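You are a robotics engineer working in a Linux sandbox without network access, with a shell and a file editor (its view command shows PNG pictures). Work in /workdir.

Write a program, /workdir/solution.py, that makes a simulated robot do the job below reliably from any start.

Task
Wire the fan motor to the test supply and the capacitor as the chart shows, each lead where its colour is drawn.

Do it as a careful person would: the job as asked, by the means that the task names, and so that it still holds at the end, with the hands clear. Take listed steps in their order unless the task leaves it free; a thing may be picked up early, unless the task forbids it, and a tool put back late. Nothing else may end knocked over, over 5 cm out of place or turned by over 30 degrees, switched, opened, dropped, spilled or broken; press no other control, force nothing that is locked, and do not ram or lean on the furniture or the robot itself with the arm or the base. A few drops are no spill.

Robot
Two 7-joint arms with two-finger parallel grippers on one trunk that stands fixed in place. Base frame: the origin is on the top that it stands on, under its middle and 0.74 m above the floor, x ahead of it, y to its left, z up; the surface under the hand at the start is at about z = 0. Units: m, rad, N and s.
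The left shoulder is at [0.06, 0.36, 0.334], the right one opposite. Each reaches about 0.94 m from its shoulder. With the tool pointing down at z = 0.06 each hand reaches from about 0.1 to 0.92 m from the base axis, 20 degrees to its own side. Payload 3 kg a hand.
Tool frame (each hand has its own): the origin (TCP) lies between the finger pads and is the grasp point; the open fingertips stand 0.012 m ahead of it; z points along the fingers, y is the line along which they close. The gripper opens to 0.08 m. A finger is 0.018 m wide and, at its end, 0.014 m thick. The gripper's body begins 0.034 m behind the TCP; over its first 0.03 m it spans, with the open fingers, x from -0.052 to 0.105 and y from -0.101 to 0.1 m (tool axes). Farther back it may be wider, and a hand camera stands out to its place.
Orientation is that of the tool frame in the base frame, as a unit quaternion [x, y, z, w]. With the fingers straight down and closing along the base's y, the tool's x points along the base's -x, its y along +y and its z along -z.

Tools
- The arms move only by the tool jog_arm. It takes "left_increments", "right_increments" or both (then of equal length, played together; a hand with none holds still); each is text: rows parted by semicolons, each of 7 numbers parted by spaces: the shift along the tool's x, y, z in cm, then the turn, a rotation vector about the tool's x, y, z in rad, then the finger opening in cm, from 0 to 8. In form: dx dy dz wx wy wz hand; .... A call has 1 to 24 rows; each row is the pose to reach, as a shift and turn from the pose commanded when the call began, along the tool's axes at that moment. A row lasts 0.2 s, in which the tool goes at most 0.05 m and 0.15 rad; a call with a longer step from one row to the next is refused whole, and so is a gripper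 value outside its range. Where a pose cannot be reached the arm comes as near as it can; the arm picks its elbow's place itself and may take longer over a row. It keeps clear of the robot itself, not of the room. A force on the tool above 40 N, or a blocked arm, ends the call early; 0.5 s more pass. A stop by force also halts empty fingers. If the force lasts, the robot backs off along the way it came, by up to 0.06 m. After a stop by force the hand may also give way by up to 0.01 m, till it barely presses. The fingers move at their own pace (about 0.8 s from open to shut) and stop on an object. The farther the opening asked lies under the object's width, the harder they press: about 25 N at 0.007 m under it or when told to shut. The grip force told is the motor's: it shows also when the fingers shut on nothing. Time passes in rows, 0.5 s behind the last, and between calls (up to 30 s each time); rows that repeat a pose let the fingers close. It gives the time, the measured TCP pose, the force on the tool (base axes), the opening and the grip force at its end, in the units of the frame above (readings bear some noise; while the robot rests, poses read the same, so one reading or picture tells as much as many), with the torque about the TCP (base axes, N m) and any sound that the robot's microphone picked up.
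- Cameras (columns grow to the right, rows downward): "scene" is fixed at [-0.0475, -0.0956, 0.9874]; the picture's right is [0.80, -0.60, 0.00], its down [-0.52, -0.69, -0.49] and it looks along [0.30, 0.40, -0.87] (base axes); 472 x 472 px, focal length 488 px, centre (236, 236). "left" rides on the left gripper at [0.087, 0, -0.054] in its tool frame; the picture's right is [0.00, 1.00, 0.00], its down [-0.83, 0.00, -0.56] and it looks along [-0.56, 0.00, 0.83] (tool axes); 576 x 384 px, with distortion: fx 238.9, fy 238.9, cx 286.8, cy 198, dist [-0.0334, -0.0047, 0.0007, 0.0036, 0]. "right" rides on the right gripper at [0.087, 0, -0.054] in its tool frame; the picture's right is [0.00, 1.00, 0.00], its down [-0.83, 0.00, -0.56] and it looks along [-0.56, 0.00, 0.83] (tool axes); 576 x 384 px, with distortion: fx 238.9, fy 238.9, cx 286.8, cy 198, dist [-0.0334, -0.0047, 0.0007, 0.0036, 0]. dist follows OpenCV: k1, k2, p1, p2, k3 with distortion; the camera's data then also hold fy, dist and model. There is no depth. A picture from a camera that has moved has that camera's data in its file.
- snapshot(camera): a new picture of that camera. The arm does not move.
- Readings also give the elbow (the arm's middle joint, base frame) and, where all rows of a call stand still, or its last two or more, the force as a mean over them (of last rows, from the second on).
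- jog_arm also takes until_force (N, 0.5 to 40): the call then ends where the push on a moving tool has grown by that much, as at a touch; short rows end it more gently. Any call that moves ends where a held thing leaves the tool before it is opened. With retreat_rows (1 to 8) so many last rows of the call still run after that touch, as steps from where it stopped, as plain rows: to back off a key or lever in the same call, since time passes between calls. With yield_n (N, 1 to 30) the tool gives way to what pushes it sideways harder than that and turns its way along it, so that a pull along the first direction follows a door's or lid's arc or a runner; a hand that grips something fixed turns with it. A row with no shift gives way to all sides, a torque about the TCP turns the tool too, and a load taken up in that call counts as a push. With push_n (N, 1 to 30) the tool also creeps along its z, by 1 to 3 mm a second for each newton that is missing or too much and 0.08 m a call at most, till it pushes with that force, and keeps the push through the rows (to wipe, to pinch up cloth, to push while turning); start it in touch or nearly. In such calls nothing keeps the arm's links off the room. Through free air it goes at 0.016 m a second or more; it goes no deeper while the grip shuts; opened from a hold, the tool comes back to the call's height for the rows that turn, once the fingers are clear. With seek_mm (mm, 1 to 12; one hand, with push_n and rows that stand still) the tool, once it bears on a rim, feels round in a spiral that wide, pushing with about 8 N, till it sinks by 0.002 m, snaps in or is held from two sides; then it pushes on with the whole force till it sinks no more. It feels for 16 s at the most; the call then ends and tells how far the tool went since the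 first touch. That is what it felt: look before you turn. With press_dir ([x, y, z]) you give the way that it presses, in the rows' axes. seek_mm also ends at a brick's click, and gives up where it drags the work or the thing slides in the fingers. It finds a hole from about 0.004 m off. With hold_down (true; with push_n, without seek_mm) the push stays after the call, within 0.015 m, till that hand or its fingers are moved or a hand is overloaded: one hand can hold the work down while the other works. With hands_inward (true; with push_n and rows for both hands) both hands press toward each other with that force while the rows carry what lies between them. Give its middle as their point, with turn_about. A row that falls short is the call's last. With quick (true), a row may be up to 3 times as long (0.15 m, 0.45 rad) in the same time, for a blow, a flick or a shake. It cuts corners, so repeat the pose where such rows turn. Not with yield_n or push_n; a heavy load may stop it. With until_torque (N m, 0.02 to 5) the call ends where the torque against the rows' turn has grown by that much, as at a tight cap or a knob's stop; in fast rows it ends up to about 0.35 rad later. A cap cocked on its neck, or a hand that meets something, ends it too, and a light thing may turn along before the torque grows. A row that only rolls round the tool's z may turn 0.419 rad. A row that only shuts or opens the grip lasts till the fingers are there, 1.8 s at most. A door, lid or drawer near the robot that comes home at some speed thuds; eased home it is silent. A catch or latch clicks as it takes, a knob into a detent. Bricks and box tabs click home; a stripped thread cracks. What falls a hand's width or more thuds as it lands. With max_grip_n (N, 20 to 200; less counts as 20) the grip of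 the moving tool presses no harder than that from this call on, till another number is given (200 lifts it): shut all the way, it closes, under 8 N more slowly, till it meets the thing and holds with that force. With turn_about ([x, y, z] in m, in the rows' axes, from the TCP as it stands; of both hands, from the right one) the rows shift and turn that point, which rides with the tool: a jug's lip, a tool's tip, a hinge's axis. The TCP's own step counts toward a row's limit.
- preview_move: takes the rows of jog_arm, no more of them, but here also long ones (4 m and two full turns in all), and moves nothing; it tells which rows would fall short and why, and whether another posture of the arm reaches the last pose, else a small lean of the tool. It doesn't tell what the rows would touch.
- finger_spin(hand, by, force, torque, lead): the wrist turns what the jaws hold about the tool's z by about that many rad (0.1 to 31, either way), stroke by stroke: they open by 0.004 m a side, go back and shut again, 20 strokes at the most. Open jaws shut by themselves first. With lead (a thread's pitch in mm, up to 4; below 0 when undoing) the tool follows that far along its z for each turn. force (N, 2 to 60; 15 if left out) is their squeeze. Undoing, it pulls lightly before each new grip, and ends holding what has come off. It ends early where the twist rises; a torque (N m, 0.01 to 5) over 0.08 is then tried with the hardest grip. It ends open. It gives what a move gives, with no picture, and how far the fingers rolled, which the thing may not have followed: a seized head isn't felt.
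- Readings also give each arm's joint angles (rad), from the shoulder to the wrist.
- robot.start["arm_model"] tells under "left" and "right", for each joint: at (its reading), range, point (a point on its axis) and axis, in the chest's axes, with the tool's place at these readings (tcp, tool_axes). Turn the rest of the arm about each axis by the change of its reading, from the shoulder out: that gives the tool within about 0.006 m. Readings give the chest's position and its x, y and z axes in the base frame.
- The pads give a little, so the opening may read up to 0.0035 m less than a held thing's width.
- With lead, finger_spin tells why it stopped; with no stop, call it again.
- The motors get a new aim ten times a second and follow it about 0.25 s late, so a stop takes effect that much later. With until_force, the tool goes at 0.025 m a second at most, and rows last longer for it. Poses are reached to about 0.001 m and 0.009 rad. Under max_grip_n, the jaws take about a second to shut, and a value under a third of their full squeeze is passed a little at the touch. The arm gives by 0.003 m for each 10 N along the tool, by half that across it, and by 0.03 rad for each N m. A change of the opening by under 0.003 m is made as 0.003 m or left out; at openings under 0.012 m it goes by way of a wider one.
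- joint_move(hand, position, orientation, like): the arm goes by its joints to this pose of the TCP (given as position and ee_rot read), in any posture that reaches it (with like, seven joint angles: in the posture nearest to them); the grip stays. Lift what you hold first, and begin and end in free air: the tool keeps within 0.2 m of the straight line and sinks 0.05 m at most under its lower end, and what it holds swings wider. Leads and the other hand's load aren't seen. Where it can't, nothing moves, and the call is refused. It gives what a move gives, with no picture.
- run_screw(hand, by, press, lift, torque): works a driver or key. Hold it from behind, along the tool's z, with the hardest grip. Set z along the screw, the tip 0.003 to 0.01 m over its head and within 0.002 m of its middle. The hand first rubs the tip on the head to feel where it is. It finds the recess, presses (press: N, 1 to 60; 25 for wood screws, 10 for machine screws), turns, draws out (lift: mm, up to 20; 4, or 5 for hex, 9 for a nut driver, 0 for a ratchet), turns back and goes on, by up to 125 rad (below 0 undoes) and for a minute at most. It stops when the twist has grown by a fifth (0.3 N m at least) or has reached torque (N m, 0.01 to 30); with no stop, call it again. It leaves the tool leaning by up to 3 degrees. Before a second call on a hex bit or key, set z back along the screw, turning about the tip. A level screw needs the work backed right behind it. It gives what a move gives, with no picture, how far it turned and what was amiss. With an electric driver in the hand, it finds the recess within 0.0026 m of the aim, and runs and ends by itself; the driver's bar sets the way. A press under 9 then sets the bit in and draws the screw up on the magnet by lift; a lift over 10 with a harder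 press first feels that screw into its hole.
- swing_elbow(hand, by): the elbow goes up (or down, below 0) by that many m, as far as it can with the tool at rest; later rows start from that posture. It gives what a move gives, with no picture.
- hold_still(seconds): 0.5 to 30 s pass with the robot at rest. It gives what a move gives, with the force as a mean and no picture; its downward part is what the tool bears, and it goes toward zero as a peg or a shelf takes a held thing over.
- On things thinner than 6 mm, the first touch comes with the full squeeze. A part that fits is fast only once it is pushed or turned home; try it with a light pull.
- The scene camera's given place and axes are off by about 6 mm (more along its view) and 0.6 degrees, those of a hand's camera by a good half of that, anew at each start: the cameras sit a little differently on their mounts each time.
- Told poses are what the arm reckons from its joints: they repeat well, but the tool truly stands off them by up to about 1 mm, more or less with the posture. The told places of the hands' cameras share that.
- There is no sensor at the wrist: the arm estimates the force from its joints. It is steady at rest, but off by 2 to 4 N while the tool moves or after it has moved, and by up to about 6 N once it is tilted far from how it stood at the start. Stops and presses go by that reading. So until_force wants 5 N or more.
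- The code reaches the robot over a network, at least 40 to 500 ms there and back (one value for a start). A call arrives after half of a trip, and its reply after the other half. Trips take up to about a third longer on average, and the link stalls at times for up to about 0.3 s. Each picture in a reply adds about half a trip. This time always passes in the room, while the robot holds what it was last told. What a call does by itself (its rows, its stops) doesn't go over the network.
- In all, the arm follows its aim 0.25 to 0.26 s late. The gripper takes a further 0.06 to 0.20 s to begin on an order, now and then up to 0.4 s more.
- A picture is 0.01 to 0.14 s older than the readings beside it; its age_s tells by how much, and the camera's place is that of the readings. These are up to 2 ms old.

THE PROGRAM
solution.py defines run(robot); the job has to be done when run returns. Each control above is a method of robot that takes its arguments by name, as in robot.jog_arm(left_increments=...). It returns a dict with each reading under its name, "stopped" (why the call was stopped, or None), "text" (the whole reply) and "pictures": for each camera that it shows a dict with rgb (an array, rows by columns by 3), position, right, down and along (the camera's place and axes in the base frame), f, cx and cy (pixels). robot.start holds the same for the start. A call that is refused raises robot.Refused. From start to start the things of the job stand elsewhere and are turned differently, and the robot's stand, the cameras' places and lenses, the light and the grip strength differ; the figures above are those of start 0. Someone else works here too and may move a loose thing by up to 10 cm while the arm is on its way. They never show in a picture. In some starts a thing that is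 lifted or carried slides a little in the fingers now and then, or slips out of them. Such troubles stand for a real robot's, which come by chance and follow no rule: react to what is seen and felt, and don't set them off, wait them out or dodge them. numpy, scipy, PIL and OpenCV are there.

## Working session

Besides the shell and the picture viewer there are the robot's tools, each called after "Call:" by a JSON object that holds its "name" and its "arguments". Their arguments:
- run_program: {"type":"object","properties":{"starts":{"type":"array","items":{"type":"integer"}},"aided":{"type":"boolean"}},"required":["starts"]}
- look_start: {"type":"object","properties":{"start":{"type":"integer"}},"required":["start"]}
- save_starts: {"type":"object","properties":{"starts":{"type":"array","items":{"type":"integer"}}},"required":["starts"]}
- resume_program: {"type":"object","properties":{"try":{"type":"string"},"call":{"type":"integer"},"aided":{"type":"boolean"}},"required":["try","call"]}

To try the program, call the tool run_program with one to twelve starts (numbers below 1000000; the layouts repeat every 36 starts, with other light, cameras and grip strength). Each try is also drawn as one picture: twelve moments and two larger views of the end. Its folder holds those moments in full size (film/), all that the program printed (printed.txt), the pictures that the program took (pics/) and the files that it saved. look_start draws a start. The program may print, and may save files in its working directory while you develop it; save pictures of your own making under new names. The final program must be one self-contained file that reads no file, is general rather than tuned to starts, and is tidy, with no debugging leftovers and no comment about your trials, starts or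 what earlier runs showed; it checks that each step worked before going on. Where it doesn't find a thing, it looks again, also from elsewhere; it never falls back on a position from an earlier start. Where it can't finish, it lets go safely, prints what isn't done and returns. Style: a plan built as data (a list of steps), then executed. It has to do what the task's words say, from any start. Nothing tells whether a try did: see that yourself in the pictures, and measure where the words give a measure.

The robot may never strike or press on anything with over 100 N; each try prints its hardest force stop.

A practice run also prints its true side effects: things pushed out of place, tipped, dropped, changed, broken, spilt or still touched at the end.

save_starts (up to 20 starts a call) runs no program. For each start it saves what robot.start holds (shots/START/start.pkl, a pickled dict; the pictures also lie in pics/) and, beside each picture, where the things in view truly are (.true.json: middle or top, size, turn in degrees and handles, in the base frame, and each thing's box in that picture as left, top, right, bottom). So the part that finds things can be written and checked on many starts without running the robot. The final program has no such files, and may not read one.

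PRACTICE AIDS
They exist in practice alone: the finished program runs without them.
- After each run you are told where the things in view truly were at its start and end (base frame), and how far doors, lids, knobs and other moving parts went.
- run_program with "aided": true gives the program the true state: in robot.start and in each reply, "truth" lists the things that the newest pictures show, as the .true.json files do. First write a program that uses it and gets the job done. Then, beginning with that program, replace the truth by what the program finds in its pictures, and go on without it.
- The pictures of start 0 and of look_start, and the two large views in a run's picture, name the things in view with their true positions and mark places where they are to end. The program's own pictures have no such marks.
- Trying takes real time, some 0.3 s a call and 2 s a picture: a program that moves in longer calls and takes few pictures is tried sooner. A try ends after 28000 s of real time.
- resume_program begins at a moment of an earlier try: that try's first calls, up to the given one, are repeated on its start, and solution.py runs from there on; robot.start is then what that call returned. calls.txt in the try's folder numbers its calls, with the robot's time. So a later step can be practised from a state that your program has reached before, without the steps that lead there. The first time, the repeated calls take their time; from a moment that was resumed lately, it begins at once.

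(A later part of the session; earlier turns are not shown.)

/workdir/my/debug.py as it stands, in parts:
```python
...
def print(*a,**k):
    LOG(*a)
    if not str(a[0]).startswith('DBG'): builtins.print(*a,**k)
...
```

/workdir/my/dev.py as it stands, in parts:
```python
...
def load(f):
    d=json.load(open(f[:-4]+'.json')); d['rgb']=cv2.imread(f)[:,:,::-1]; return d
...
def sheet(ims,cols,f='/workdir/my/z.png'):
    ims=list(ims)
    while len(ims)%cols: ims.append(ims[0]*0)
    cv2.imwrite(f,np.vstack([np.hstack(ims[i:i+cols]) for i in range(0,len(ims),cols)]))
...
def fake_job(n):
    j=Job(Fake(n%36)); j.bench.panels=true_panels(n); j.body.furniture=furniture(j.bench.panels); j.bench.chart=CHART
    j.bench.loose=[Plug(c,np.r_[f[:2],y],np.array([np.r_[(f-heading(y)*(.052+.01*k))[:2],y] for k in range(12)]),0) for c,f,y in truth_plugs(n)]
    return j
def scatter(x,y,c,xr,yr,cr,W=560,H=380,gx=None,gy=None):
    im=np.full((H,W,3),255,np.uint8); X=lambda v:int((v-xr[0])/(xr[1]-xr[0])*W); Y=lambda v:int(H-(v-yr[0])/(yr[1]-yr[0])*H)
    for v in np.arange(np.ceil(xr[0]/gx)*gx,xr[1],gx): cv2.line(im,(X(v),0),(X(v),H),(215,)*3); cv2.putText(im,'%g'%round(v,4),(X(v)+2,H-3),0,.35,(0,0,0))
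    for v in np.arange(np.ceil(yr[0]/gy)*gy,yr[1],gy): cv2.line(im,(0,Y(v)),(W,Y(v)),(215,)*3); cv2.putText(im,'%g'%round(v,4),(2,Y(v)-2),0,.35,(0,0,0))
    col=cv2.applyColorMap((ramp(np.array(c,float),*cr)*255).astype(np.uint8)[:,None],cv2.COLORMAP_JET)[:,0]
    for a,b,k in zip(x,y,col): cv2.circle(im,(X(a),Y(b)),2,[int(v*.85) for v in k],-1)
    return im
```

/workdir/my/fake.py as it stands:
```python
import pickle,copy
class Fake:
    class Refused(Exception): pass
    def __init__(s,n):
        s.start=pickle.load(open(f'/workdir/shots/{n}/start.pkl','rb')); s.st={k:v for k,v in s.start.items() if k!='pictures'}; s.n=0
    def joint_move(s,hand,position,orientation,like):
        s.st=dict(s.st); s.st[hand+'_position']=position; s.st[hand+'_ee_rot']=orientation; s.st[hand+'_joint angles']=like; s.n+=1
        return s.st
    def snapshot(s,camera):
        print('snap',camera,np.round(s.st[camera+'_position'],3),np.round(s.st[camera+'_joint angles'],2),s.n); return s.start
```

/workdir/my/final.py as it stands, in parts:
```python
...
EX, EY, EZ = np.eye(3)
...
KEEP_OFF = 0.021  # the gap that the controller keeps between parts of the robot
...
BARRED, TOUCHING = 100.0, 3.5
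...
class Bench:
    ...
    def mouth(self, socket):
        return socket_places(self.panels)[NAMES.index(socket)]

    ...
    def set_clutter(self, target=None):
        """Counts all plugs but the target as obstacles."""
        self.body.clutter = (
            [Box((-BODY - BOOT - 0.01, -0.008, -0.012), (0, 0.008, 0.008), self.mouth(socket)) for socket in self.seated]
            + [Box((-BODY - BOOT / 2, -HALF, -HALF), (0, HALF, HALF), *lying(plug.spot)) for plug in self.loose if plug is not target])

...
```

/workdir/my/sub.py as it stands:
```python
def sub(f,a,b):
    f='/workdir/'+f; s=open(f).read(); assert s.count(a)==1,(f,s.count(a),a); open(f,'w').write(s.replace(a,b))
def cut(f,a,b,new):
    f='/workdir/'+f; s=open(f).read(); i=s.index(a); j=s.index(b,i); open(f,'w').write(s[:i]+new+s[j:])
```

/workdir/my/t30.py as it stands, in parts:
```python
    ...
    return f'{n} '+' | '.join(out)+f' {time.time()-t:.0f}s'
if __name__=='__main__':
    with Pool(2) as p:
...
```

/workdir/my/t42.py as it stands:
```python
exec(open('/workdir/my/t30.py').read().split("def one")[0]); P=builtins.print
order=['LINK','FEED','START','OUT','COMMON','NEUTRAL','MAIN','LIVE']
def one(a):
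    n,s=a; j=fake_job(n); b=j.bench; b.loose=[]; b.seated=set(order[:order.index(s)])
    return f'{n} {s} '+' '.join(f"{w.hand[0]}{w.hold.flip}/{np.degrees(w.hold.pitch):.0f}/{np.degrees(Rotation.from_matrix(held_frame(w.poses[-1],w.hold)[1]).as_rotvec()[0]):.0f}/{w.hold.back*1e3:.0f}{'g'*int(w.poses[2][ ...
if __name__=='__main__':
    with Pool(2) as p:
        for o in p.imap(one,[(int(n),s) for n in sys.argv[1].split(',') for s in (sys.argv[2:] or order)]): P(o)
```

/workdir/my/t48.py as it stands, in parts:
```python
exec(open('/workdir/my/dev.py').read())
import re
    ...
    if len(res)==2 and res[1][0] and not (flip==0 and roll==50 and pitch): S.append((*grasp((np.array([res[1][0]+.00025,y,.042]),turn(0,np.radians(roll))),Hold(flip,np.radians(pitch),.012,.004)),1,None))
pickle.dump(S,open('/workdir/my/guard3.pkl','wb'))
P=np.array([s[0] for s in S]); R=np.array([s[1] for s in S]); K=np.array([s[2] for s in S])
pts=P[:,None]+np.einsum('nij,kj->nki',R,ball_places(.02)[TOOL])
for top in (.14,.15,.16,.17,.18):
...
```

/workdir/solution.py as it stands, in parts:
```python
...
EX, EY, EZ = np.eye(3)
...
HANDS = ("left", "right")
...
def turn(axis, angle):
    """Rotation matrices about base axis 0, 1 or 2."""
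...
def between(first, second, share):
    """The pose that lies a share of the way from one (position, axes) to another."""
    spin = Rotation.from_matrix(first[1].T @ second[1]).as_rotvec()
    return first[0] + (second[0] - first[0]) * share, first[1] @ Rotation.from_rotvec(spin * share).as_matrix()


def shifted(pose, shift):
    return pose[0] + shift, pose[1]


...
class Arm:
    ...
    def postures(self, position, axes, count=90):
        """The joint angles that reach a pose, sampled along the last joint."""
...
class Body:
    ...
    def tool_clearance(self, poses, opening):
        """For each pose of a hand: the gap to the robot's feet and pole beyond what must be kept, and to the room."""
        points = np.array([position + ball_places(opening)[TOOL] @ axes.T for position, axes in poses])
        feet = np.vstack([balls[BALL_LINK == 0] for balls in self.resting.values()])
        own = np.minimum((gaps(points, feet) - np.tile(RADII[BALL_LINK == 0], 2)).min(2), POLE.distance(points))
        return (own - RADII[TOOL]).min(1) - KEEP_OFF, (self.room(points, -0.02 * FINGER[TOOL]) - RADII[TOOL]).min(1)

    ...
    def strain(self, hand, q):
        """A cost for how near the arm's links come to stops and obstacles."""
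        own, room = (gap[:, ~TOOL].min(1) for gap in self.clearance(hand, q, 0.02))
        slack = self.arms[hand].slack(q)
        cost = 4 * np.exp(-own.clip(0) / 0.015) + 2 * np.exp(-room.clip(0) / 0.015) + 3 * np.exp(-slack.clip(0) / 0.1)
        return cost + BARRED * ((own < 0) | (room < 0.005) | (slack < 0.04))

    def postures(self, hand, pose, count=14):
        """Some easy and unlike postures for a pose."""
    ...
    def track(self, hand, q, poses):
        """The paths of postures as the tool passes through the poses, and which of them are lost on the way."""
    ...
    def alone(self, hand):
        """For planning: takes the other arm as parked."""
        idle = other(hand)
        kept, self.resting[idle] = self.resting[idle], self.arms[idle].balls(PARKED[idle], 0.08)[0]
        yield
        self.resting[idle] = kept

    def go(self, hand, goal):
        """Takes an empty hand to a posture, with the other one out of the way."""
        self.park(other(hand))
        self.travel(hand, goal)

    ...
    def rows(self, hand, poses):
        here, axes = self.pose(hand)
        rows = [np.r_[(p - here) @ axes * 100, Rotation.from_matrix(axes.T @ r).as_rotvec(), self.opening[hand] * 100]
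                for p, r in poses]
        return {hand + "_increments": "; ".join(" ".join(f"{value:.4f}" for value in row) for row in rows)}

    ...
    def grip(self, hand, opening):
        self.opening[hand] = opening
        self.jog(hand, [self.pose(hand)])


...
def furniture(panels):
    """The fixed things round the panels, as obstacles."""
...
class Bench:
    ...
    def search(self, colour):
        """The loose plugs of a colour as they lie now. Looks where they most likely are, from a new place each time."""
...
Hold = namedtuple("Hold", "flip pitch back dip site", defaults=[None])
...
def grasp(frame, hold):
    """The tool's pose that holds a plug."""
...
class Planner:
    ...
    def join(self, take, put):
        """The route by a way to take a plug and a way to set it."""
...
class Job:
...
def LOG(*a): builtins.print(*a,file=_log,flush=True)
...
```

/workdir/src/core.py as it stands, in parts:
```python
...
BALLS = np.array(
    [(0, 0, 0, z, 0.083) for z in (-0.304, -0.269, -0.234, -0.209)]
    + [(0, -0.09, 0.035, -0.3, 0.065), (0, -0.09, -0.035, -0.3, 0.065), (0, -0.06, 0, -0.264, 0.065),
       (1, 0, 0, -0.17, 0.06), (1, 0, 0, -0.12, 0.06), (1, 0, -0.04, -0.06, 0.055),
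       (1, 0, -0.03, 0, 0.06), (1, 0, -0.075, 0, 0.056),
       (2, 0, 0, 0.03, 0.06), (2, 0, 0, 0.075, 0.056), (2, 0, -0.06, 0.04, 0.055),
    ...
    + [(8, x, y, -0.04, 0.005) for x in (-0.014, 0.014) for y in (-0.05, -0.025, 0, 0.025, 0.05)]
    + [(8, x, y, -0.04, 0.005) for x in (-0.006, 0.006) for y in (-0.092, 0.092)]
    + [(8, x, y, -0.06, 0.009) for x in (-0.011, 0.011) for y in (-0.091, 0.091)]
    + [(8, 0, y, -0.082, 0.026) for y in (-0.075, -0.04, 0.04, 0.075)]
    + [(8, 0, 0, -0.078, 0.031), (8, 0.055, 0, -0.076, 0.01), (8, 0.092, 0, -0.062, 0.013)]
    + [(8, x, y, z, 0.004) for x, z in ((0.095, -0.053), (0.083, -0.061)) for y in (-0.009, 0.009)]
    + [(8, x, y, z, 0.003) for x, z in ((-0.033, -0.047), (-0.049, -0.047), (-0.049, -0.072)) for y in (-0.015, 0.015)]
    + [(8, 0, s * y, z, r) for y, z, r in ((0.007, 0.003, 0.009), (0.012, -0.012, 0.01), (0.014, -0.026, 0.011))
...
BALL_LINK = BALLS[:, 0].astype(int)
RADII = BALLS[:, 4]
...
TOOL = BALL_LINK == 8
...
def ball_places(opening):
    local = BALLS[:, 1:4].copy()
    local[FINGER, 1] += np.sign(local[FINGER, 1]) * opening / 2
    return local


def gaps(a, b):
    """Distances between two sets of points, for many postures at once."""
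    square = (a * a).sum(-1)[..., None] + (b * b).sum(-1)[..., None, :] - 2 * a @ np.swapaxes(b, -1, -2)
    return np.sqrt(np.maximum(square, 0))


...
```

```bash
cd /workdir && cat > my/t49.py <<'EOF'
exec(open('/workdir/my/dev.py').read())
S=pickle.load(open('/workdir/my/guard3.pkl','rb')); foot=np.array([.06,.36,0])
P=np.array([s[0] for s in S]); R=np.array([s[1] for s in S]); K=np.array([s[2] for s in S])
def edges(V):
    V=np.array(V); i,j=np.triu_indices(len(V),1); t=np.linspace(0,1,7)[:,None,None]
    return (V[i]*(1-t)+V[j]*t).reshape(-1,3)
def parts(v):
    h=v[:12].reshape(4,3); hand=[(sx*x,sy*y,z) for x,y,z in h for sx in(-1,1) for sy in(-1,1)]
    bx,by,z1,z2=v[12:16]; block=[(bx,s*by,z) for s in(-1,1) for z in(z1,z2)]
    c=v[16:22].reshape(3,2); cam=[(x,s*v[22],z) for x,z in c for s in(-1,1)]
    return [edges(hand),edges(block),edges(cam)]
def dist(v,full=False):
    out=[];C=[]
    for L in parts(v):
        p=P[:,None]+np.einsum('nij,kj->nki',R,L)-foot-[v[24],v[25],0]
        az=np.arctan2(p[...,1],p[...,0]); r=np.hypot(p[...,0],p[...,1])-v[23]-v[27]*(p[...,2]-.08)*10-v[28]*np.cos(4*az)-v[29]*np.cos(2*az); z=p[...,2]-v[26]
        d=np.hypot(r.clip(0),z.clip(0))+np.minimum(np.maximum(r,z),0); out.append(d.min(1)); C.append(p[np.arange(len(p)),d.argmin(1)]+[v[24],v[25],0])
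    out=np.array(out); k=out.argmin(0)
    return (out.min(0),k,np.array(C)[k,np.arange(len(k))]) if full else out.min(0)
v0=np.array([.011,.097,-.036,.02,.1,-.06,.026,.095,-.095,.031,.02,-.08,-.052,.018,-.044,-.075,.096,-.049,.105,-.06,.092,-.075,.012,.104,0,0,.16,0,0,0])
f=lambda v:np.r_[dist(v)/np.where(K,.0005,.0012),(v-v0)/.005]
v=least_squares(f,v0,loss='cauchy',x_scale=.003,max_nfev=25,diff_step=None).x
print((v*1e3).round(1)); d,k,C=dist(v,True)
for kk in range(3):
    for s in (0,1): print(kk,s,((k==kk)&(K==s)).sum(),np.percentile(d[(k==kk)&(K==s)]*1e3,[2,10,50,90,98]).round(1))
az=np.degrees(np.arctan2(C[:,1],C[:,0])); r=np.hypot(C[:,0],C[:,1])
sheet([scatter(az[k==kk],r[k==kk],C[k==kk,2],(-120,60),(.085,.125),(0,.17),gx=30,gy=.005) for kk in range(3)]+[scatter(C[:,2],r,k,(0,.22),(.06,.125),(0,2),gx=.02,gy=.01)],2)
EOF
time OMP_NUM_THREADS=2 python my/t49.py
```

```text
[  11.8   91.8  -37.    13.5   94.8  -43.8   23.9   85.1 -110.8   29.7   20.5  -76.8  -47.    15.2  -45.6  -83.4   91.3  -50.1  103.9  -68.3   92.   -75.    10.4   98.5
    6.    -6.8  154.9   -1.4   -0.1    0.3]
0 0 223 [-9.5 -3.3 -0.1  3.3 19.7]
0 1 76 [-4.4 -1.5  0.1  0.6  1.3]
1 0 92 [-2.6 -2.3 -0.7  1.   6.8]
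1 1 52 [-0.2 -0.2  0.1  0.5  0.6]
2 0 125 [-3.3 -2.4 -0.5  0.6  1.4]
2 1 28 [-0.2  0.   0.3  0.5  0.6]
real	0m50.484s
user	0m47.667s
sys	0m4.764s
```

View /workdir/my/z.png

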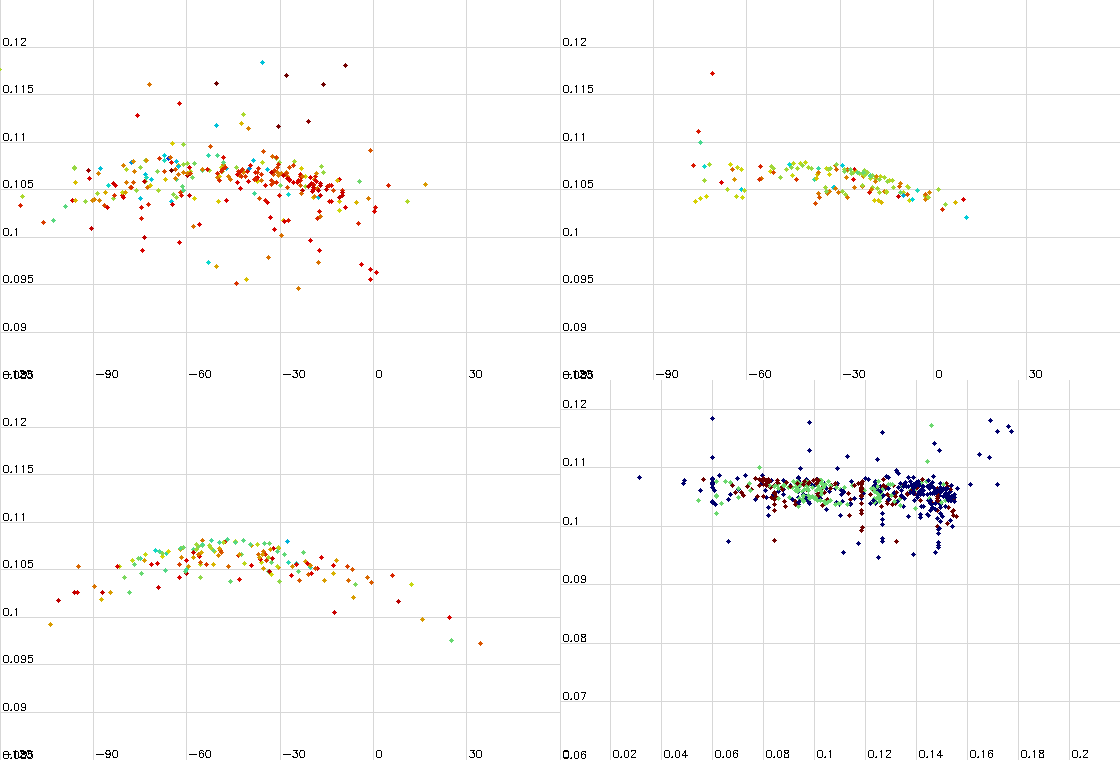

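```bash
cd /workdir && cat > my/e_guard3.py <<'EOF'
for f in ('src/core','src/motion','src/vision','src/leads','src/panels','src/bench','src/plan','src/task','my/debug'): exec(compile(open(f'/workdir/{f}.py').read(),f,'exec'))
def run(robot):
    import time,re
    job=Job(robot); b=job.body; F=furniture(np.array([[.26,.645],[.26,.49],[.26,.225]])); b.furniture=F
    out=[]; foot=b.arms['left'].shoulder*[1,1,0]
    for h in HANDS: b.grip(h,.02)
    for hand,ys,rolls in (('left',(.43,.47,.38),(0,-15,-30,-40,-47)),('left',(.295,.255,.34),(0,15,30,40,47)),('right',(.43,.38,.34,.295),(0,-15,15))):
      for flip,roll in product((1,0),rolls):
        G0=lambda x,y:grasp((np.array([x,y,.042]),turn(0,np.radians(roll))),Hold(flip,.1,.012,.004))
        pose=shifted(G0(.25+.05*(1-flip),ys[0]),.17*EZ); goal=G0(.21+.04*(1-flip),ys[0])
        with b.alone(hand):
            q=b.postures(hand,pose)
            if not len(q): continue
            b.furniture=[]; paths,lost=b.track(hand,q,[between(pose,goal,s) for s in np.linspace(0,1,9)])
            c=b.strain(hand,paths.reshape(-1,7)).reshape(len(q),-1).max(1)+1000*lost; b.furniture=F
        LOG(hand,flip,roll,c.min())
        try: b.go(hand,q[c.argmin()])
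        except Trouble as e: LOG(e); continue
        for y,pitch in product(ys,(0,12) if flip else (0,)):
            hold=Hold(flip,np.radians(pitch),.012,.004); G=lambda x:grasp((np.array([x,y,.042]),turn(0,np.radians(roll))),hold)
            xs=np.arange(.33,.05,-.001); own=b.tool_clearance([G(x) for x in xs],.02)[0]
            i=np.flatnonzero(own<0); x0=xs[i[0]] if len(i) else .12
            res=[]
            for step in (.004,.0005):
                X=x0+step*(10-np.arange(22)); poses=[G(x0+.06),G(x0+.05)]+[G(x) for x in X]
                txt=robot.preview_move(**b.rows(hand,poses))['text']
                m=re.search(r"\(row (\d+): (.*?);",txt)
                if not m or int(m.group(1))<3: res.append((None,txt[-300:])); break
                x0=X[int(m.group(1))-3]; res.append((x0,m.group(2)+(' NC' if 'no clear' in txt else '')))
            out.append((hand,flip,y,pitch,roll,xs[i[0]] if len(i) else None,res))
        pickle.dump(out,open('guard3.pkl','wb'))
EOF
cp my/e_guard3.py solution.py
```

```text
(no output)
```

Call:
{"name": "run_program", "arguments": {"starts": [9], "aided": true}}

```text
start 9: the program ran to its end; ended at 157 s after 150 calls; force stops 0; side effects: none; picture: runs/047_start9/film.png
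truly, at the start (base frame, m): black patch lead middle [0.247, 0.79, 0.003]; red patch lead middle [0.36, 0.88, 0.003]; red plug middle [0.331, 0.77, 0.007], turned 179.0 degrees; red plug middle [0.383, 0.769, 0.007], turned 179.0 degrees; yellow patch lead middle [0.193, -0.01, 0.003]; blue patch lead middle [0.164, 0.116, 0.003]
truly, at the end (base frame, m): black patch lead middle [0.247, 0.79, 0.003]; black plug middle [0.187, 0.693, 0.007], turned 162.0 degrees; black plug middle [0.236, 0.677, 0.007], turned 162.0 degrees; red patch lead middle [0.36, 0.88, 0.003]; red plug middle [0.331, 0.77, 0.007], turned 179.0 degrees; red plug middle [0.383, 0.769, 0.007], turned 179.0 degrees; yellow patch lead middle [0.193, -0.01, 0.003]; blue patch lead middle [0.164, 0.116, 0.003]; blue plug middle [0.212, 0.219, 0.007], turned -12.0 degrees
```

```bash
cd /workdir && cp bak/sol_044.py solution.py && grep -v DBG runs/047_start9/log.txt | tr '\n' ';' | cut -c1-1500; python -c "
import pickle,itertools
o=pickle.load(open('runs/047_start9/guard3.pkl','rb'))
o.sort(key=lambda r:r[:4])
print()
for k,g in itertools.groupby(o,key=lambda r:r[:4]):
    print(k,' '.join('%d:%s(%s)%s'%(r[4],'%.1f'%(r[6][-1][0]*1e3) if r[6][-1][0] else '-', '%.0f'%(r[5]*1e3) if r[5] else '-', ('' if 'NC' in r[6][-1][1] else 'p') if 'body' in r[6][-1][1] else '*') for r in g))
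"
```

```text
left 1 -30 107.00064002930667;left 1 -40 103.53621646228382;left 1 -47 1.728763481549421;left 0 -30 103.57638528542805;left 0 -40 1.439838207632493;left 0 -47 0.6533912402131161;left 1 40 106.80545307917684;left 1 47 103.30770640826154;left 0 30 107.0006400293025;left 0 40 103.76953473331734;left 0 47 2.029846765397675;right 0 15 104.0921295006048;

('left', 0, 0.255, 0) 30:-(176)p 40:169.5(164) 47:157.5(153)
('left', 0, 0.295, 0) 30:260.0(230)* 40:213.5(213) 47:196.0(196)
('left', 0, 0.34, 0) 30:-(267)* 40:264.0(261) 47:257.0(257)
('left', 0, 0.38, 0) -30:265.0(267)* -40:253.0(261) -47:245.5(257)
('left', 0, 0.43, 0) -30:222.5(222)* -40:180.5(200) -47:174.5(178)
('left', 0, 0.47, 0) -30:168.5(172) -40:152.0(160) -47:133.0(147)
('left', 1, 0.255, 0) 40:168.0(164)* 47:158.0(153)
('left', 1, 0.255, 12) 40:-(175)p 47:170.0(163)
('left', 1, 0.295, 0) 40:-(186)p 47:183.0(181)
('left', 1, 0.295, 12) 40:-(200)p 47:194.0(194)
('left', 1, 0.34, 0) 40:-(218)p 47:213.0(215)
('left', 1, 0.34, 12) 40:-(230)p 47:230.5(228)*
('left', 1, 0.38, 0) -30:-(222)p -40:226.0(218)* -47:206.5(215)
('left', 1, 0.38, 12) -30:-(234)p -40:-(230)* -47:229.5(228)*
('left', 1, 0.43, 0) -30:-(191)p -40:181.0(184) -47:175.0(178)
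('left', 1, 0.43, 12) -30:-(206)p -40:194.5(198)* -47:187.5(191)
('left', 1, 0.47, 0) -30:-(172)p -40:152.0(160) -47:135.5(147)
('left', 1, 0.47, 12) -30:-(188)p -40:163.5(170) -47:148.5(158)
('right', 0, 0.295, 0) 15:252.5(247)
('right', 0, 0.34, 0) 15:277.0(274)
('right', 0, 0.38, 0) 15:279.5(280)
('right', 0, 0.43, 0) 15:268.0(268)
```

```bash
cd /workdir && cat > my/t50.py <<'EOF'
exec(open('/workdir/my/t49.py').read().split('v0=')[0])
import re
for hand,flip,y,pitch,roll,_,res in pickle.load(open('/workdir/runs/047_start9/guard3.pkl','rb')):
    if len(res)==2 and res[1][0] and 'body' in res[1][1] and 'NC' in res[1][1]: S.append((*grasp((np.array([res[1][0]+.00025,y,.042]),turn(0,np.radians(roll))),Hold(flip,np.radians(pitch),.012,.004)),2,None))
D=sum([pickle.load(open(f'/workdir/runs/045_start{n}/guard.pkl','rb')) for n in (7,9)],[]); b=fake_job(7).body
for hand,q,qo,poses,txt in D:
    m=re.search(r"\(row (\d+): the arm would meet the (.*?);",txt)
    if not m or hand!='left' or 'body' not in m.group(2) or 'no clear' not in txt: continue
    k=int(m.group(1))
    if k<4: continue
    p,R=poses[k-1]; S.append(((p+poses[k-2][0])/2,R,3,None))
pickle.dump(S,open('/workdir/my/guard4.pkl','wb'))
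P=np.array([s[0] for s in S]); R=np.array([s[1] for s in S]); K=np.array([s[2] for s in S])
v0=np.array([.011,.097,-.036,.02,.1,-.06,.026,.095,-.095,.031,.02,-.08,-.052,.018,-.044,-.075,.096,-.049,.105,-.06,.092,-.075,.012,.1,0.004,-.006,.16,0,0,0])
f=lambda v:np.r_[dist(np.r_[v,0,0,0])/np.where(K%3,.0005,.0012),(v-v0[:27])/.005]
v=np.r_[least_squares(f,v0[:27],loss='cauchy',x_scale=.003,max_nfev=20).x,0,0,0]
print((v*1e3).round(1)); d,k,C=dist(v,True)
for kk in range(3):
    for s in range(4):
        if ((k==kk)&(K==s)).any(): print(kk,s,((k==kk)&(K==s)).sum(),np.percentile(d[(k==kk)&(K==s)]*1e3,[2,10,50,90,98]).round(1))
az=np.degrees(np.arctan2(C[:,1],C[:,0])); r=np.hypot(C[:,0],C[:,1])
sheet([scatter(az[k==kk],r[k==kk],K[k==kk],(-120,120),(.085,.125),(0,3),gx=30,gy=.005) for kk in range(3)]+[scatter(C[:,2],r,k,(0,.22),(.06,.125),(0,2),gx=.02,gy=.01)],2)
EOF
time OMP_NUM_THREADS=2 python my/t50.py
```

```text
[  12.5   92.1  -38.    13.9   95.7  -45.8   22.2   87.  -102.5   27.4   19.7  -36.7  -47.8   15.7  -45.3  -81.2   91.   -49.4  104.4  -68.9   92.   -75.    11.    97.5
    6.1   -6.5  154.5    0.     0.     0. ]
0 0 225 [-7.8 -3.  -0.1  4.5 18.1]
0 1 75 [-4.4 -1.3  0.2  0.9  1.6]
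0 2 18 [-1.5 -1.  -0.2  0.4  1.1]
0 3 90 [-2.8 -1.9  0.9 31.4 38.7]
1 0 91 [-2.9 -2.4 -0.8  0.8  5.1]
1 1 53 [-0.3 -0.1  0.1  0.4  0.7]
1 2 2 [-0.7 -0.6 -0.3  0.1  0.2]
1 3 5 [-3.1 -2.1  0.5 21.3 27.1]
2 0 124 [-3.2 -2.4 -0.7  0.5  1.2]
2 1 28 [0.  0.1 0.5 0.9 1.1]
2 2 10 [-0.6 -0.3  0.   0.4  0.7]
2 3 38 [-2.9 -2.  -0.2 11.9 32.2]
real	0m57.654s
user	0m54.980s
sys	0m4.415s
```

View /workdir/my/z.png

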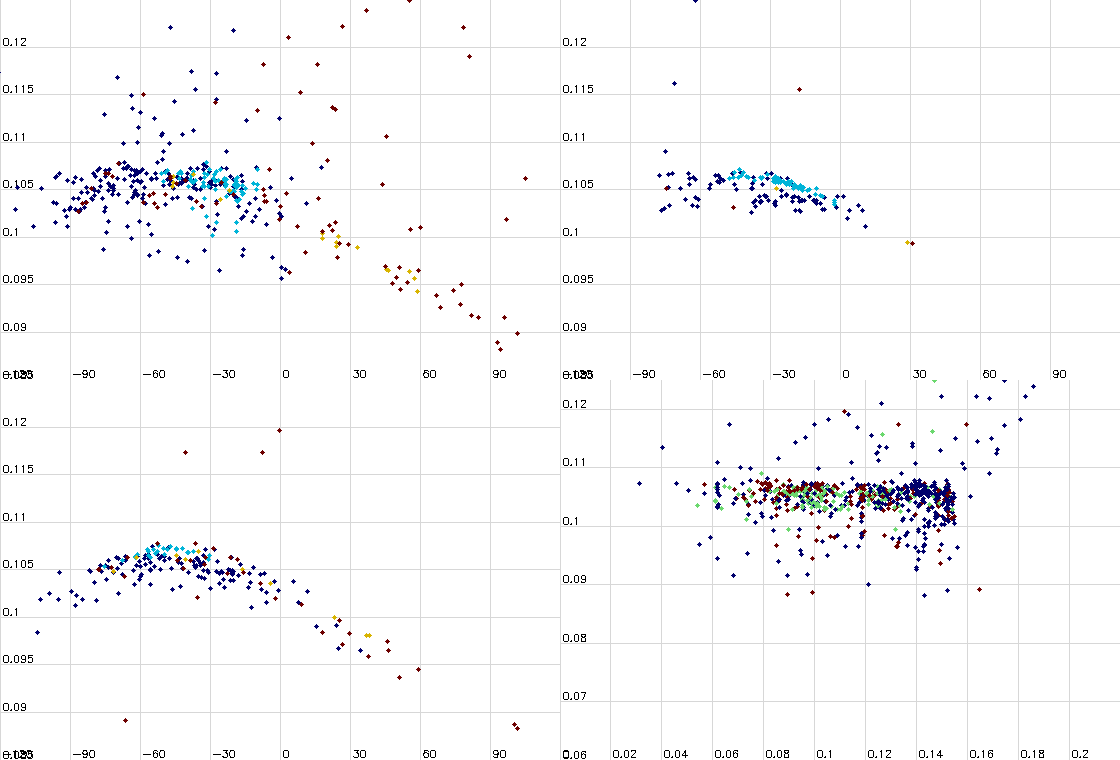

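```bash
cd /workdir
cat > my/t51.py <<'EOF'
exec(open('/workdir/my/dev.py').read())
S=pickle.load(open('/workdir/my/guard4.pkl','rb')); b=fake_job(7).body
P=np.array([s[0] for s in S]); R=np.array([s[1] for s in S]); K=np.array([s[2] for s in S])
pts=P[:,None]+np.einsum('nij,kj->nki',R,ball_places(.02)[TOOL]); f=BALL_LINK==0
d=((gaps(pts,b.resting['left'][f])-RADII[f]).min(2)-RADII[TOOL]-KEEP_OFF)*1e3; B=BALLS[TOOL]; key=[tuple(np.r_[abs(x[1]) if abs(x[2])>.02 else x[1],abs(x[2]),x[3:]]) for x in B]
for k in sorted(set(key)):
    m=np.array([key[i]==k for i in d.argmin(1)])
    if m.any(): print(np.array(k),*[(mm.sum(),np.percentile(d[mm].min(1),[5,25,50,75,95]).round(1)) for mm in (m&(K%3==0),m&(K%3>0)) if mm.any()])
EOF
python - <<'EOF'
exec(open('/workdir/my/sub.py').read())
sub('src/core.py',"[(0, 0, 0, z, 0.083) for z in (-0.304, -0.269, -0.234, -0.209)]","[(0, 0.006, 0.0065, z, 0.0735) for z in np.linspace(-0.31, -0.19, 6)]")
sub('src/core.py',"for x in (-0.006, 0.006) for y in (-0.092, 0.092)]","for x in (-0.011, 0.011) for y in (-0.091, 0.091)]")
sub('src/core.py',"for x, z in ((0.095, -0.053), (0.083, -0.061)) for y in (-0.009, 0.009)]","for x, z in ((0.095, -0.053), (0.083, -0.061), (0.104, -0.068)) for y in (-0.01, 0.01)]")
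sub('src/core.py',"(-0.049, -0.072)) for y in (-0.015, 0.015)]","(-0.049, -0.079)) for y in (-0.015, 0.015)]")
EOF
OMP_NUM_THREADS=1 python my/t51.py
```

```text
[-0.049  0.015 -0.079  0.003] (np.int64(17), array([-2.9, -1.4, -0.8, -0.5,  0.4])) (np.int64(11), array([-0.8, -0.7, -0.7, -0.5,  0. ]))
[-0.049  0.015 -0.047  0.003] (np.int64(77), array([-3.2, -2.5, -1.5, -0.2,  0.7])) (np.int64(42), array([-1. , -0.5, -0.3, -0.1,  0.7]))
[0.    0.007 0.003 0.009] (np.int64(27), array([ 1.9,  2.7,  3.8,  6.4, 19.1]))
[ 0.     0.075 -0.082  0.026] (np.int64(66), array([-6.4, -4.4, -0.3,  3.7, 11.2])) (np.int64(18), array([-4.6, -3.2, -1.4,  0.5,  4.9]))
[ 0.     0.078 -0.056  0.021] (np.int64(1), array([3.2, 3.2, 3.2, 3.2, 3.2])) (np.int64(1), array([0.9, 0.9, 0.9, 0.9, 0.9]))
[ 0.011  0.091 -0.06   0.009] (np.int64(126), array([-2.4, -0.9, -0.1,  1. ,  2.5])) (np.int64(27), array([-2. , -0.6,  0.1,  0.9,  1.4]))
[ 0.011  0.091 -0.04   0.005] (np.int64(97), array([-11. ,  -0.7,   0.7,   2.2,  14.8])) (np.int64(48), array([-0.2,  0.4,  0.9,  1.1,  1.9]))
[ 0.092  0.    -0.062  0.013] (np.int64(6), array([-4.3, -4.1, -3.9, -3.2, -2.4]))
[ 0.095  0.01  -0.053  0.004] (np.int64(23), array([-18.1,  -3.2,  -1.9,  -1. ,  11.5])) (np.int64(10), array([-1.1, -0.3,  0.1,  0.5,  1.4]))
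[ 0.104  0.01  -0.068  0.004] (np.int64(133), array([-2.9, -1.5, -0.7,  0.1,  1.1])) (np.int64(29), array([-0.5,  0.2,  0.5,  0.8,  1.1]))
```

```bash
cd /workdir && python - <<'EOF'
exec(open('/workdir/my/sub.py').read())
sub('src/core.py',"""    + [(8, x, y, -0.06, 0.009) for x in (-0.011, 0.011) for y in (-0.091, 0.091)]
""","""    + [(8, x, s * y, z, 0.009) for x in (-0.011, 0.011) for y, z in ((0.091, -0.06), (0.086, -0.102)) for s in (-1, 1)]
""")
EOF
OMP_NUM_THREADS=1 python my/t51.py | sed 's/np.int64//g; s/array//g'; time OMP_NUM_THREADS=1 python my/t42.py 3,2,32,10,4 | cut -c1-420
```

```text
[-0.049  0.015 -0.079  0.003] ((17), ([-2.9, -1.4, -0.8, -0.5,  0.4])) ((11), ([-0.8, -0.7, -0.7, -0.5,  0. ]))
[-0.049  0.015 -0.047  0.003] ((77), ([-3.2, -2.5, -1.5, -0.2,  0.7])) ((42), ([-1. , -0.5, -0.3, -0.1,  0.7]))
[0.    0.007 0.003 0.009] ((27), ([ 1.9,  2.7,  3.8,  6.4, 19.1]))
[ 0.     0.075 -0.082  0.026] ((45), ([-6.5, -4.9, -2.6,  0.7,  6.4])) ((18), ([-4.6, -3.2, -1.4,  0.5,  4.9]))
[ 0.     0.078 -0.056  0.021] ((1), ([3.2, 3.2, 3.2, 3.2, 3.2])) ((1), ([0.9, 0.9, 0.9, 0.9, 0.9]))
[ 0.011  0.086 -0.102  0.009] ((21), ([-4.7, -2.2,  2. ,  7. , 11.9]))
[ 0.011  0.091 -0.06   0.009] ((126), ([-2.4, -0.9, -0.1,  1. ,  2.5])) ((27), ([-2. , -0.6,  0.1,  0.9,  1.4]))
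[ 0.011  0.091 -0.04   0.005] ((97), ([-11. ,  -0.7,   0.7,   2.2,  14.8])) ((48), ([-0.2,  0.4,  0.9,  1.1,  1.9]))
[ 0.092  0.    -0.062  0.013] ((6), ([-4.3, -4.1, -3.9, -3.2, -2.4]))
[ 0.095  0.01  -0.053  0.004] ((23), ([-18.1,  -3.2,  -1.9,  -1. ,  11.5])) ((10), ([-1.1, -0.3,  0.1,  0.5,  1.4]))
[ 0.104  0.01  -0.068  0.004] ((133), ([-2.9, -1.5, -0.7,  0.1,  1.1])) ((29), ([-0.5,  0.2,  0.5,  0.8,  1.1]))
3 LINK l0/18/-20/20:1.1 l0/5/-10/24:1.3 l0/10/-20/20:1.5 l0/31/-30/16:1.6 l0/25/-30/16:1.6 l0/25/-20/16:2.0 l0/10/-10/20:2.0 l1/20/-20/24:2.1 l1/35/-30/12:2.1 l0/0/-10/24:2.2 l0/5/-20/20:2.6 l0/18/-30/24:2.9 l0/31/-20/12:3.2 l1/20/-30/24:3.3 l0/0/0/24:5.1 l1/35/-20/12g:5.1
3 FEED r0/25/30/16:1.8 l0/10/20/20:2.0 r0/31/30/16:2.1 r0/18/30/24:2.1 l0/10/10/24:2.2 r1/35/40/16:2.4 l0/18/20/16:2.5 l0/5/20/24:2.5 r0/31/40/20:2.6 l0/5/10/24:2.7 r1/20/40/12:2.7 r0/5/20/24:2.9 r0/5/10/24:3.5 r0/25/40/24:3.5 r1/35/30/12:3.7 r0/10/20/20:3.8 r0/10/10/24:3.8 l1/20/40/12:4.8 r1/0/-20/24:7.1
3 START l1/6/-10/20:5.6 r1/0/20/24g:6.1 r1/0/30/24g:6.4 r1/6/20/16g:6.9
3 OUT l0/10/10/20:1.0 r1/12/20/20:1.6 r0/18/30/20:1.6 r1/20/30/20:1.6 r1/12/30/20:1.6 r1/20/20/16:1.6 l0/18/10/16:1.7 l0/5/40/24:1.7 r0/25/30/20:1.8 r1/6/20/24:1.8 r1/6/30/24:1.8 r0/18/40/20:1.8 l1/12/20/20:1.9 r0/5/30/24:1.9 r0/31/30/16:2.0 l0/10/20/20:2.0 l1/0/40/24:2.1 l0/0/40/24:2.1 r1/35/30/16:2.2 r1/35/20/16:2.2 r0/5/40/24:2.3 r0/31/20/16:2.4 l1/6/20/24:2.4 r0/10/10/20:2.5 r1/0/20/24:2.5 r1/0/30/24:2.5 r0/0/30/
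3 COMMON l1/35/-10/16:0.5 l0/25/-10/16:0.6 l0/31/-10/16:0.6 l1/20/-10/20:0.7 l0/10/0/24:0.7 l0/5/0/24:1.3 l0/18/0/20:2.4 l0/0/10/24:2.5 l0/5/10/24:2.8 l1/20/0/20:2.9 l0/18/10/20:3.1 l0/10/10/24:3.3 l1/35/0/16:3.3 l0/25/0/20:4.0 l0/31/0/16:4.0
3 NEUTRAL l1/35/0/16:0.3 l0/31/0/24:0.7 l1/35/-10/16:0.9 l1/20/0/16:1.2 l0/31/-10/24:1.4 l1/20/-10/16:2.1
3 MAIN l0/5/0/24:1.9 l0/10/-10/16:2.0 l0/18/-10/16:2.3 l0/5/-10/24:2.5 l1/20/-10/16:2.7 l0/25/-10/16:3.6 l1/35/-10/16:4.1 l0/31/-10/16:4.2
3 LIVE l1/35/-20/16:0.4 l1/35/-10/16:0.6 l1/20/-40/20:0.7 l0/31/-10/24:0.9 l0/31/0/24:1.1 l1/12/-40/16:1.1 l1/20/0/16:1.3
2 LINK l1/20/-30/24g:4.6 r1/0/30/24g:6.4 r1/0/20/24g:6.5 l1/35/-40/12g:7.0 l1/0/30/24g:7.9
2 FEED l0/10/10/24:1.1 l0/18/10/20:1.7 r0/25/30/16:1.9 r1/35/20/20:2.0 r0/18/30/24:2.1 r0/31/20/16:2.2 l0/10/0/24:2.3 l0/5/0/24:2.4 r0/10/10/24:2.7 r1/35/30/16:2.9 r1/20/40/12:2.9 r1/0/-20/24:3.2 r0/10/0/24:3.3 r0/25/20/20:3.3 l1/20/40/12:3.3 r0/0/-20/24:3.9 l0/18/30/24:3.9 r0/5/-10/24:4.0 l0/31/30/16:4.1 l0/25/10/16:4.1 l0/5/-10/24:4.3 l0/25/30/16:5.5 r0/5/-20/24:5.6 r1/0/-30/24:5.6 r0/31/10/16:6.2 r0/0/-30/24:6.6
2 START r1/0/40/16:4.3 r1/0/20/24g:5.8 l1/0/30/24g:6.4 r1/6/20/16g:6.7 l1/0/20/24g:7.0 r1/6/40/12g:7.0
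2 OUT l0/5/40/24:1.3 l0/10/10/20:1.3 l0/18/0/16:1.3 l1/6/30/24:1.4 l0/5/30/24:1.4 r1/12/20/20:1.5 l1/12/30/20:1.5 r1/20/20/20:1.6 r1/12/30/20:1.6 l0/0/40/24:1.7 r1/6/20/24:1.8 r1/6/30/24:1.8 l0/25/0/16:1.9 r0/5/30/24:1.9 r1/20/30/20:1.9 l1/20/30/20:1.9 r0/25/20/16:2.1 l0/0/30/24:2.2 l1/0/30/24:2.3 r1/35/10/16:2.4 l1/6/20/24:2.4 l0/10/20/20:2.5 r1/0/20/24:2.5 r1/0/30/24:2.5 r0/0/30/24:2.5 l1/12/20/20:2.5 r0/5/40/24:2.
2 COMMON l0/10/-10/20:1.0 l0/31/-20/24:1.3 l1/35/-20/16:1.5 l0/5/-10/24:1.7 l0/5/0/24:2.0 l0/18/-10/20:2.1 l1/20/-10/16:2.6 l0/31/-30/24:2.7 l0/25/-10/16:4.4 l1/35/-10/12:5.9
2 NEUTRAL l1/35/-10/16:0.6 l1/35/0/16:0.8 l0/31/-10/24:1.0 l0/31/0/24:1.3 l1/20/0/16:1.4 l1/20/-10/16:1.9
2 MAIN l0/5/-10/24:3.0 l0/10/-10/16:4.6 l0/5/0/20:5.7
2 LIVE l1/35/-20/16:0.7 l1/20/-40/20:0.7 l0/31/0/24:0.8 l1/35/-10/16:1.0 l1/12/-40/16:1.1 l1/20/0/16:1.1 l0/31/-10/24:1.5
32 LINK 
32 FEED r1/20/40/12:4.0
32 START 
32 OUT r1/6/30/24:1.9 r1/12/30/20:1.9 r0/10/30/20:1.9 r0/5/30/24:2.0 r1/6/40/24:2.2 l0/5/40/24:2.3 r0/5/40/24:2.3 l1/6/40/24:2.3 r0/10/40/20:2.4 r0/18/30/16:2.5 l0/10/40/20:2.5 r1/12/40/20:2.5 r0/0/30/24:2.5 r1/0/30/24:2.6 r1/20/30/16:2.6 l0/0/40/24:2.7 l1/0/40/24:2.9 l1/12/40/20:2.9 l1/6/20/20:2.9 r1/20/20/12:3.1 l0/5/20/20:3.1 r1/0/40/24:3.2 r0/0/40/24:3.3 l0/10/20/16:3.6 r0/25/30/16:3.9 r0/25/20/12:4.3 r1/35/30/12
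32 COMMON l0/18/-10/20:0.9 l0/25/-10/16:0.9 l0/31/-10/16:1.0 l1/20/-10/16:1.1 l0/10/-10/20:1.1 l0/10/0/24:1.3 l1/35/-10/16:1.3 l0/5/0/24:1.7 l0/5/-10/24:1.8 l1/35/-20/16:2.3 l0/31/0/16:2.9 l0/25/0/16:4.2 l0/18/0/16:4.2 l1/20/0/16:4.5
32 NEUTRAL l1/35/0/16:0.5 l0/31/0/24:1.0 l1/35/-10/16:1.0 l1/20/0/16:1.2 l0/31/-10/24:1.4 l1/20/-10/16:2.2
32 MAIN l0/10/-10/16:3.1 l0/5/-10/24:3.6 l0/18/-10/12:4.3 l0/5/0/20g:5.1 l1/20/-10/12g:5.5
32 LIVE l1/35/-20/16:0.4 l1/35/-10/16:0.6 l1/20/-40/20:0.7 l0/31/-10/24:0.8 l1/12/-40/16:1.1 l0/31/0/24:1.3 l1/20/0/16:1.4
10 LINK l0/10/-10/20:1.2 l0/5/-10/24:1.4 l1/35/-40/16:1.5 l0/31/-40/24:1.6 l0/18/-20/16:1.8 l0/25/-20/16:1.8 l0/31/-20/16:2.2 l0/0/-10/24:2.4 l0/10/-20/20:2.4 l1/20/-20/24:2.4 l0/5/0/16:2.5 l1/20/-10/12:2.5 l0/25/-30/16:2.8 l1/35/-30/16:2.9 l0/18/-30/24:3.1 l0/0/0/24:4.4
10 FEED 
10 START 
10 OUT r0/10/40/12:3.2 r1/6/40/16:3.2 r1/12/40/12:3.5 r0/5/40/20g:3.7 r1/0/40/24g:3.9 r0/18/40/12g:4.3 r0/0/40/24g:4.4 l1/6/40/16:7.5 l1/0/40/24g:7.6 l0/5/40/20g:7.9 l0/0/40/24g:8.1
10 COMMON l0/31/0/16:0.4 l0/18/0/20:0.4 l1/35/0/16:0.4 l0/25/0/20:0.5 l1/20/0/20:0.5 l0/10/0/24:0.6 l0/5/0/24:1.2 l0/5/10/24:1.2 l1/20/-10/20:1.3 l1/35/-10/16:1.3 l0/31/10/16:2.0 l0/10/10/24:2.0 l0/0/10/24:2.3 l0/25/10/20:3.2 l0/18/10/20:3.7
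10 NEUTRAL l1/35/-10/16:0.4 l1/35/0/16:0.6 l0/31/-10/24:0.8 l0/31/0/24:1.0 l1/20/0/16:1.4 l1/20/-10/16:1.7
10 MAIN l0/10/0/20:1.1 l0/5/0/24:1.5 l1/35/0/16:1.9 l0/31/0/16:1.9 l0/25/-10/16:2.0 l1/20/-10/16:2.0 l0/31/-10/16:2.1 l0/18/-10/16:2.1 l0/18/0/16:2.2 l0/10/-10/16:2.2 l1/35/-10/16:2.4 l0/25/0/16:2.4 l1/20/0/16:2.4 l0/5/-10/24:2.8
10 LIVE l1/35/-20/16:0.4 l1/35/-10/16:0.4 l1/20/-40/20:0.7 l0/31/-10/24:0.7 l0/31/0/24:0.8 l1/12/-40/16:1.1 l1/20/0/16:1.1
4 LINK 
4 FEED l0/10/10/20:2.5 l0/5/10/24:2.7 r0/25/20/16:3.3 r0/18/20/16:3.6 r0/31/20/12:3.9 r0/18/30/24:4.0 l0/10/20/20:4.7 r0/10/20/20:5.1 l0/18/10/12:5.1 r0/25/30/16:5.3 l0/5/0/24g:5.5 r0/5/10/24:5.6 l0/25/30/16:5.7 r1/35/20/12:6.4 r0/5/20/24:7.7
4 START 
4 OUT l1/6/40/24:1.5 r1/6/20/24:1.9 r1/12/20/20:1.9 l1/0/40/24:1.9 l0/5/30/24:2.0 l1/6/30/24:2.0 r1/6/30/24:2.1 l0/5/40/24:2.2 r0/5/30/24:2.2 l0/0/40/24:2.4 l0/10/30/24:2.4 l0/18/0/16:2.4 r1/0/20/24:2.5 l1/12/40/20:2.5 r1/0/30/24:2.5 r0/0/30/24:2.6 r1/12/30/20:2.7 l1/0/30/24:2.7 r0/5/40/24:2.7 r0/10/30/24:2.7 l0/0/30/24:2.8 l1/12/30/20:2.8 r0/10/40/20:3.0 l0/25/0/16:3.4 r1/20/20/20:3.5 r0/18/20/20:3.7 l0/31/0/16:3.8 
4 COMMON l0/31/-40/24:2.5 l0/10/-10/16g:3.1 l0/5/-10/24g:3.7
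4 NEUTRAL l1/35/0/16:0.7 l0/31/0/24:1.1 l1/35/-10/16:1.1 l1/20/0/16:1.6 l0/31/-10/24:1.7 l1/20/-10/16:2.2
4 MAIN 
4 LIVE l1/20/-40/20:0.7 l1/35/-20/16:0.7 l0/31/0/24:1.0 l1/12/-40/16:1.1 l1/20/0/16:1.2 l1/35/-10/16:1.5 l0/31/-10/24:1.7
real	0m14.722s
user	0m27.291s
sys	0m1.295s
```

```bash
cd /workdir && cat > my/t52.py <<'EOF'
exec(open('/workdir/my/t30.py').read().split("def one")[0]); P=builtins.print
order=['LINK','FEED','START','OUT','COMMON','NEUTRAL','MAIN','LIVE']
ROLLS=[-47,-44,-40,-35,-30,-25,-20,-10,0,10,20,25,30,35,40,44,47]
def one(a):
    n,s=a.split(':')[:2]; n=int(n); j=fake_job(n); b=j.bench; B=j.body; b.loose=[]; b.seated=set(order[:order.index(s)]) if a.count(':')<2 else set(a.split(':')[2].split(','))-{''}; b.set_clutter(); out=[a+'  (max back of grip from face by tool/left/right ; min back)']
    backs=np.arange(.06,.004,-.001)
    for flip,pitch in [(0,0),(0,5),(0,10),(0,18),(1,-5),(1,0),(1,6),(1,12),(1,20)]:
        row=[]
        for roll in ROLLS:
            hold=Hold(flip,np.radians(pitch),0,.003); poses=[grasp((b.mouth(s)-x*EX,turn(0,np.radians(roll))),hold) for x in backs]
            own,room=B.tool_clearance(poses,.017); ok=(own>0)&(room>.0005)
            if ok.sum()<7: continue
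            txt=[]
            for hand in HANDS:
                best=None
                with B.alone(hand):
                    for i in np.flatnonzero(ok)[::2]:
                        q=B.arms[hand].postures(*poses[i],120)
                        if len(q) and B.strain(hand,q).min()<BARRED: best=backs[i]; break
                txt.append('%.0f'%(best*1e3) if best else '-')
            if txt!=['-','-'] and backs[ok].max()>.019: row.append('%d:%.0f/%s;%.0f'%(roll,backs[ok].max()*1e3,'/'.join(txt),backs[ok].min()*1e3))
        if row: out.append(f'  f{flip}/{pitch}  '+'  '.join(row))
    return '\n'.join(out)
if __name__=='__main__':
    with Pool(2) as p:
        for o in p.imap(one,sys.argv[1:]): P(o)
EOF
time OMP_NUM_THREADS=1 python my/t52.py 10:FEED 10:START 32:LINK 32:START 4:LINK 4:START 4:MAIN 3:START
```

```text
10:FEED  (max back of grip from face by tool/left/right ; min back)
  f1/12  44:21/13/21;9  47:26/26/26;10
10:START  (max back of grip from face by tool/left/right ; min back)
  f0/0  -10:41/41/-;21  0:35/35/-;17  10:29/19/-;18
  f0/5  -10:35/35/-;16  0:27/27/-;9  10:21/21/-;9
  f0/10  -10:28/28/-;11
  f1/-5  -10:48/48/-;27  0:42/42/-;22  10:37/27/-;23
  f1/0  -10:41/41/-;21  0:35/35/-;17  10:29/21/-;18
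  f1/6  -10:34/34/-;15  0:25/25/-;9
  f1/12  -10:25/25/-;9
32:LINK  (max back of grip from face by tool/left/right ; min back)
  f0/0  -47:60/60/-;53  -44:60/60/-;53  -40:60/60/-;53  -35:60/60/-;53  -10:37/37/-;21  0:31/31/-;17
  f0/5  -47:60/60/-;48  -44:60/60/-;48  -40:60/60/-;48  -35:58/58/-;48  -25:44/44/-;18  -20:39/39/-;16  -10:30/30/-;16  0:23/23/-;9
  f0/10  -47:60/60/-;42  -44:60/60/-;42  -40:60/60/-;42  -30:45/45/-;25  -25:38/38/-;11  -20:32/32/-;11  -10:22/22/-;11
  f0/18  -47:60/60/-;32  -44:60/60/-;32  -40:53/53/-;32  -35:44/44/-;17  -30:35/35/-;7  -25:28/28/-;7  -20:22/22/-;7
  f1/12  -47:60/60/-;47  -44:60/60/-;46  -40:60/60/-;43
  f1/20  -47:60/60/-;30  -44:60/60/-;29  -40:51/51/-;27  -35:41/41/-;23  -30:32/32/-;19  -25:25/25/-;15
32:START  (max back of grip from face by tool/left/right ; min back)
4:LINK  (max back of grip from face by tool/left/right ; min back)
4:START  (max back of grip from face by tool/left/right ; min back)
4:MAIN  (max back of grip from face by tool/left/right ; min back)
  f0/0  -10:33/33/-;27
  f0/5  -10:25/25/-;19
3:START  (max back of grip from face by tool/left/right ; min back)
  f0/0  -10:32/32/-;21
  f0/5  -10:24/24/-;16
  f1/-5  -10:60/60/-;27  0:60/60/-;22  10:60/60/34;23  20:60/60/60;25  25:58/58/58;25  30:57/57/57;24  35:56/56/56;24  40:55/55/55;15  44:55/55/55;15  47:55/49/55;15
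  f1/0  -10:60/60/-;21  0:60/60/-;17  10:59/41/-;18  20:53/33/53;20  25:51/41/51;20  30:49/49/49;20  35:48/48/48;19  40:47/47/47;12  44:47/47/47;12  47:47/-/47;12
  f1/6  -10:60/60/-;15  0:60/60/-;9  10:50/30/-;9  20:44/-/42;13  25:42/-/40;14  30:41/23/39;15  35:40/38/38;13  40:39/37/37;9  44:38/12/36;9  47:38/-/30;9
  f1/12  -10:55/19/-;9  0:51/33/-;8  10:42/18/-;8  20:37/-/27;8  25:35/-/25;8  30:33/-/23;9  35:31/17/21;8  40:31/21/-;8  44:30/-/16;8
real	0m13.574s
user	0m18.330s
sys	0m0.407s
```

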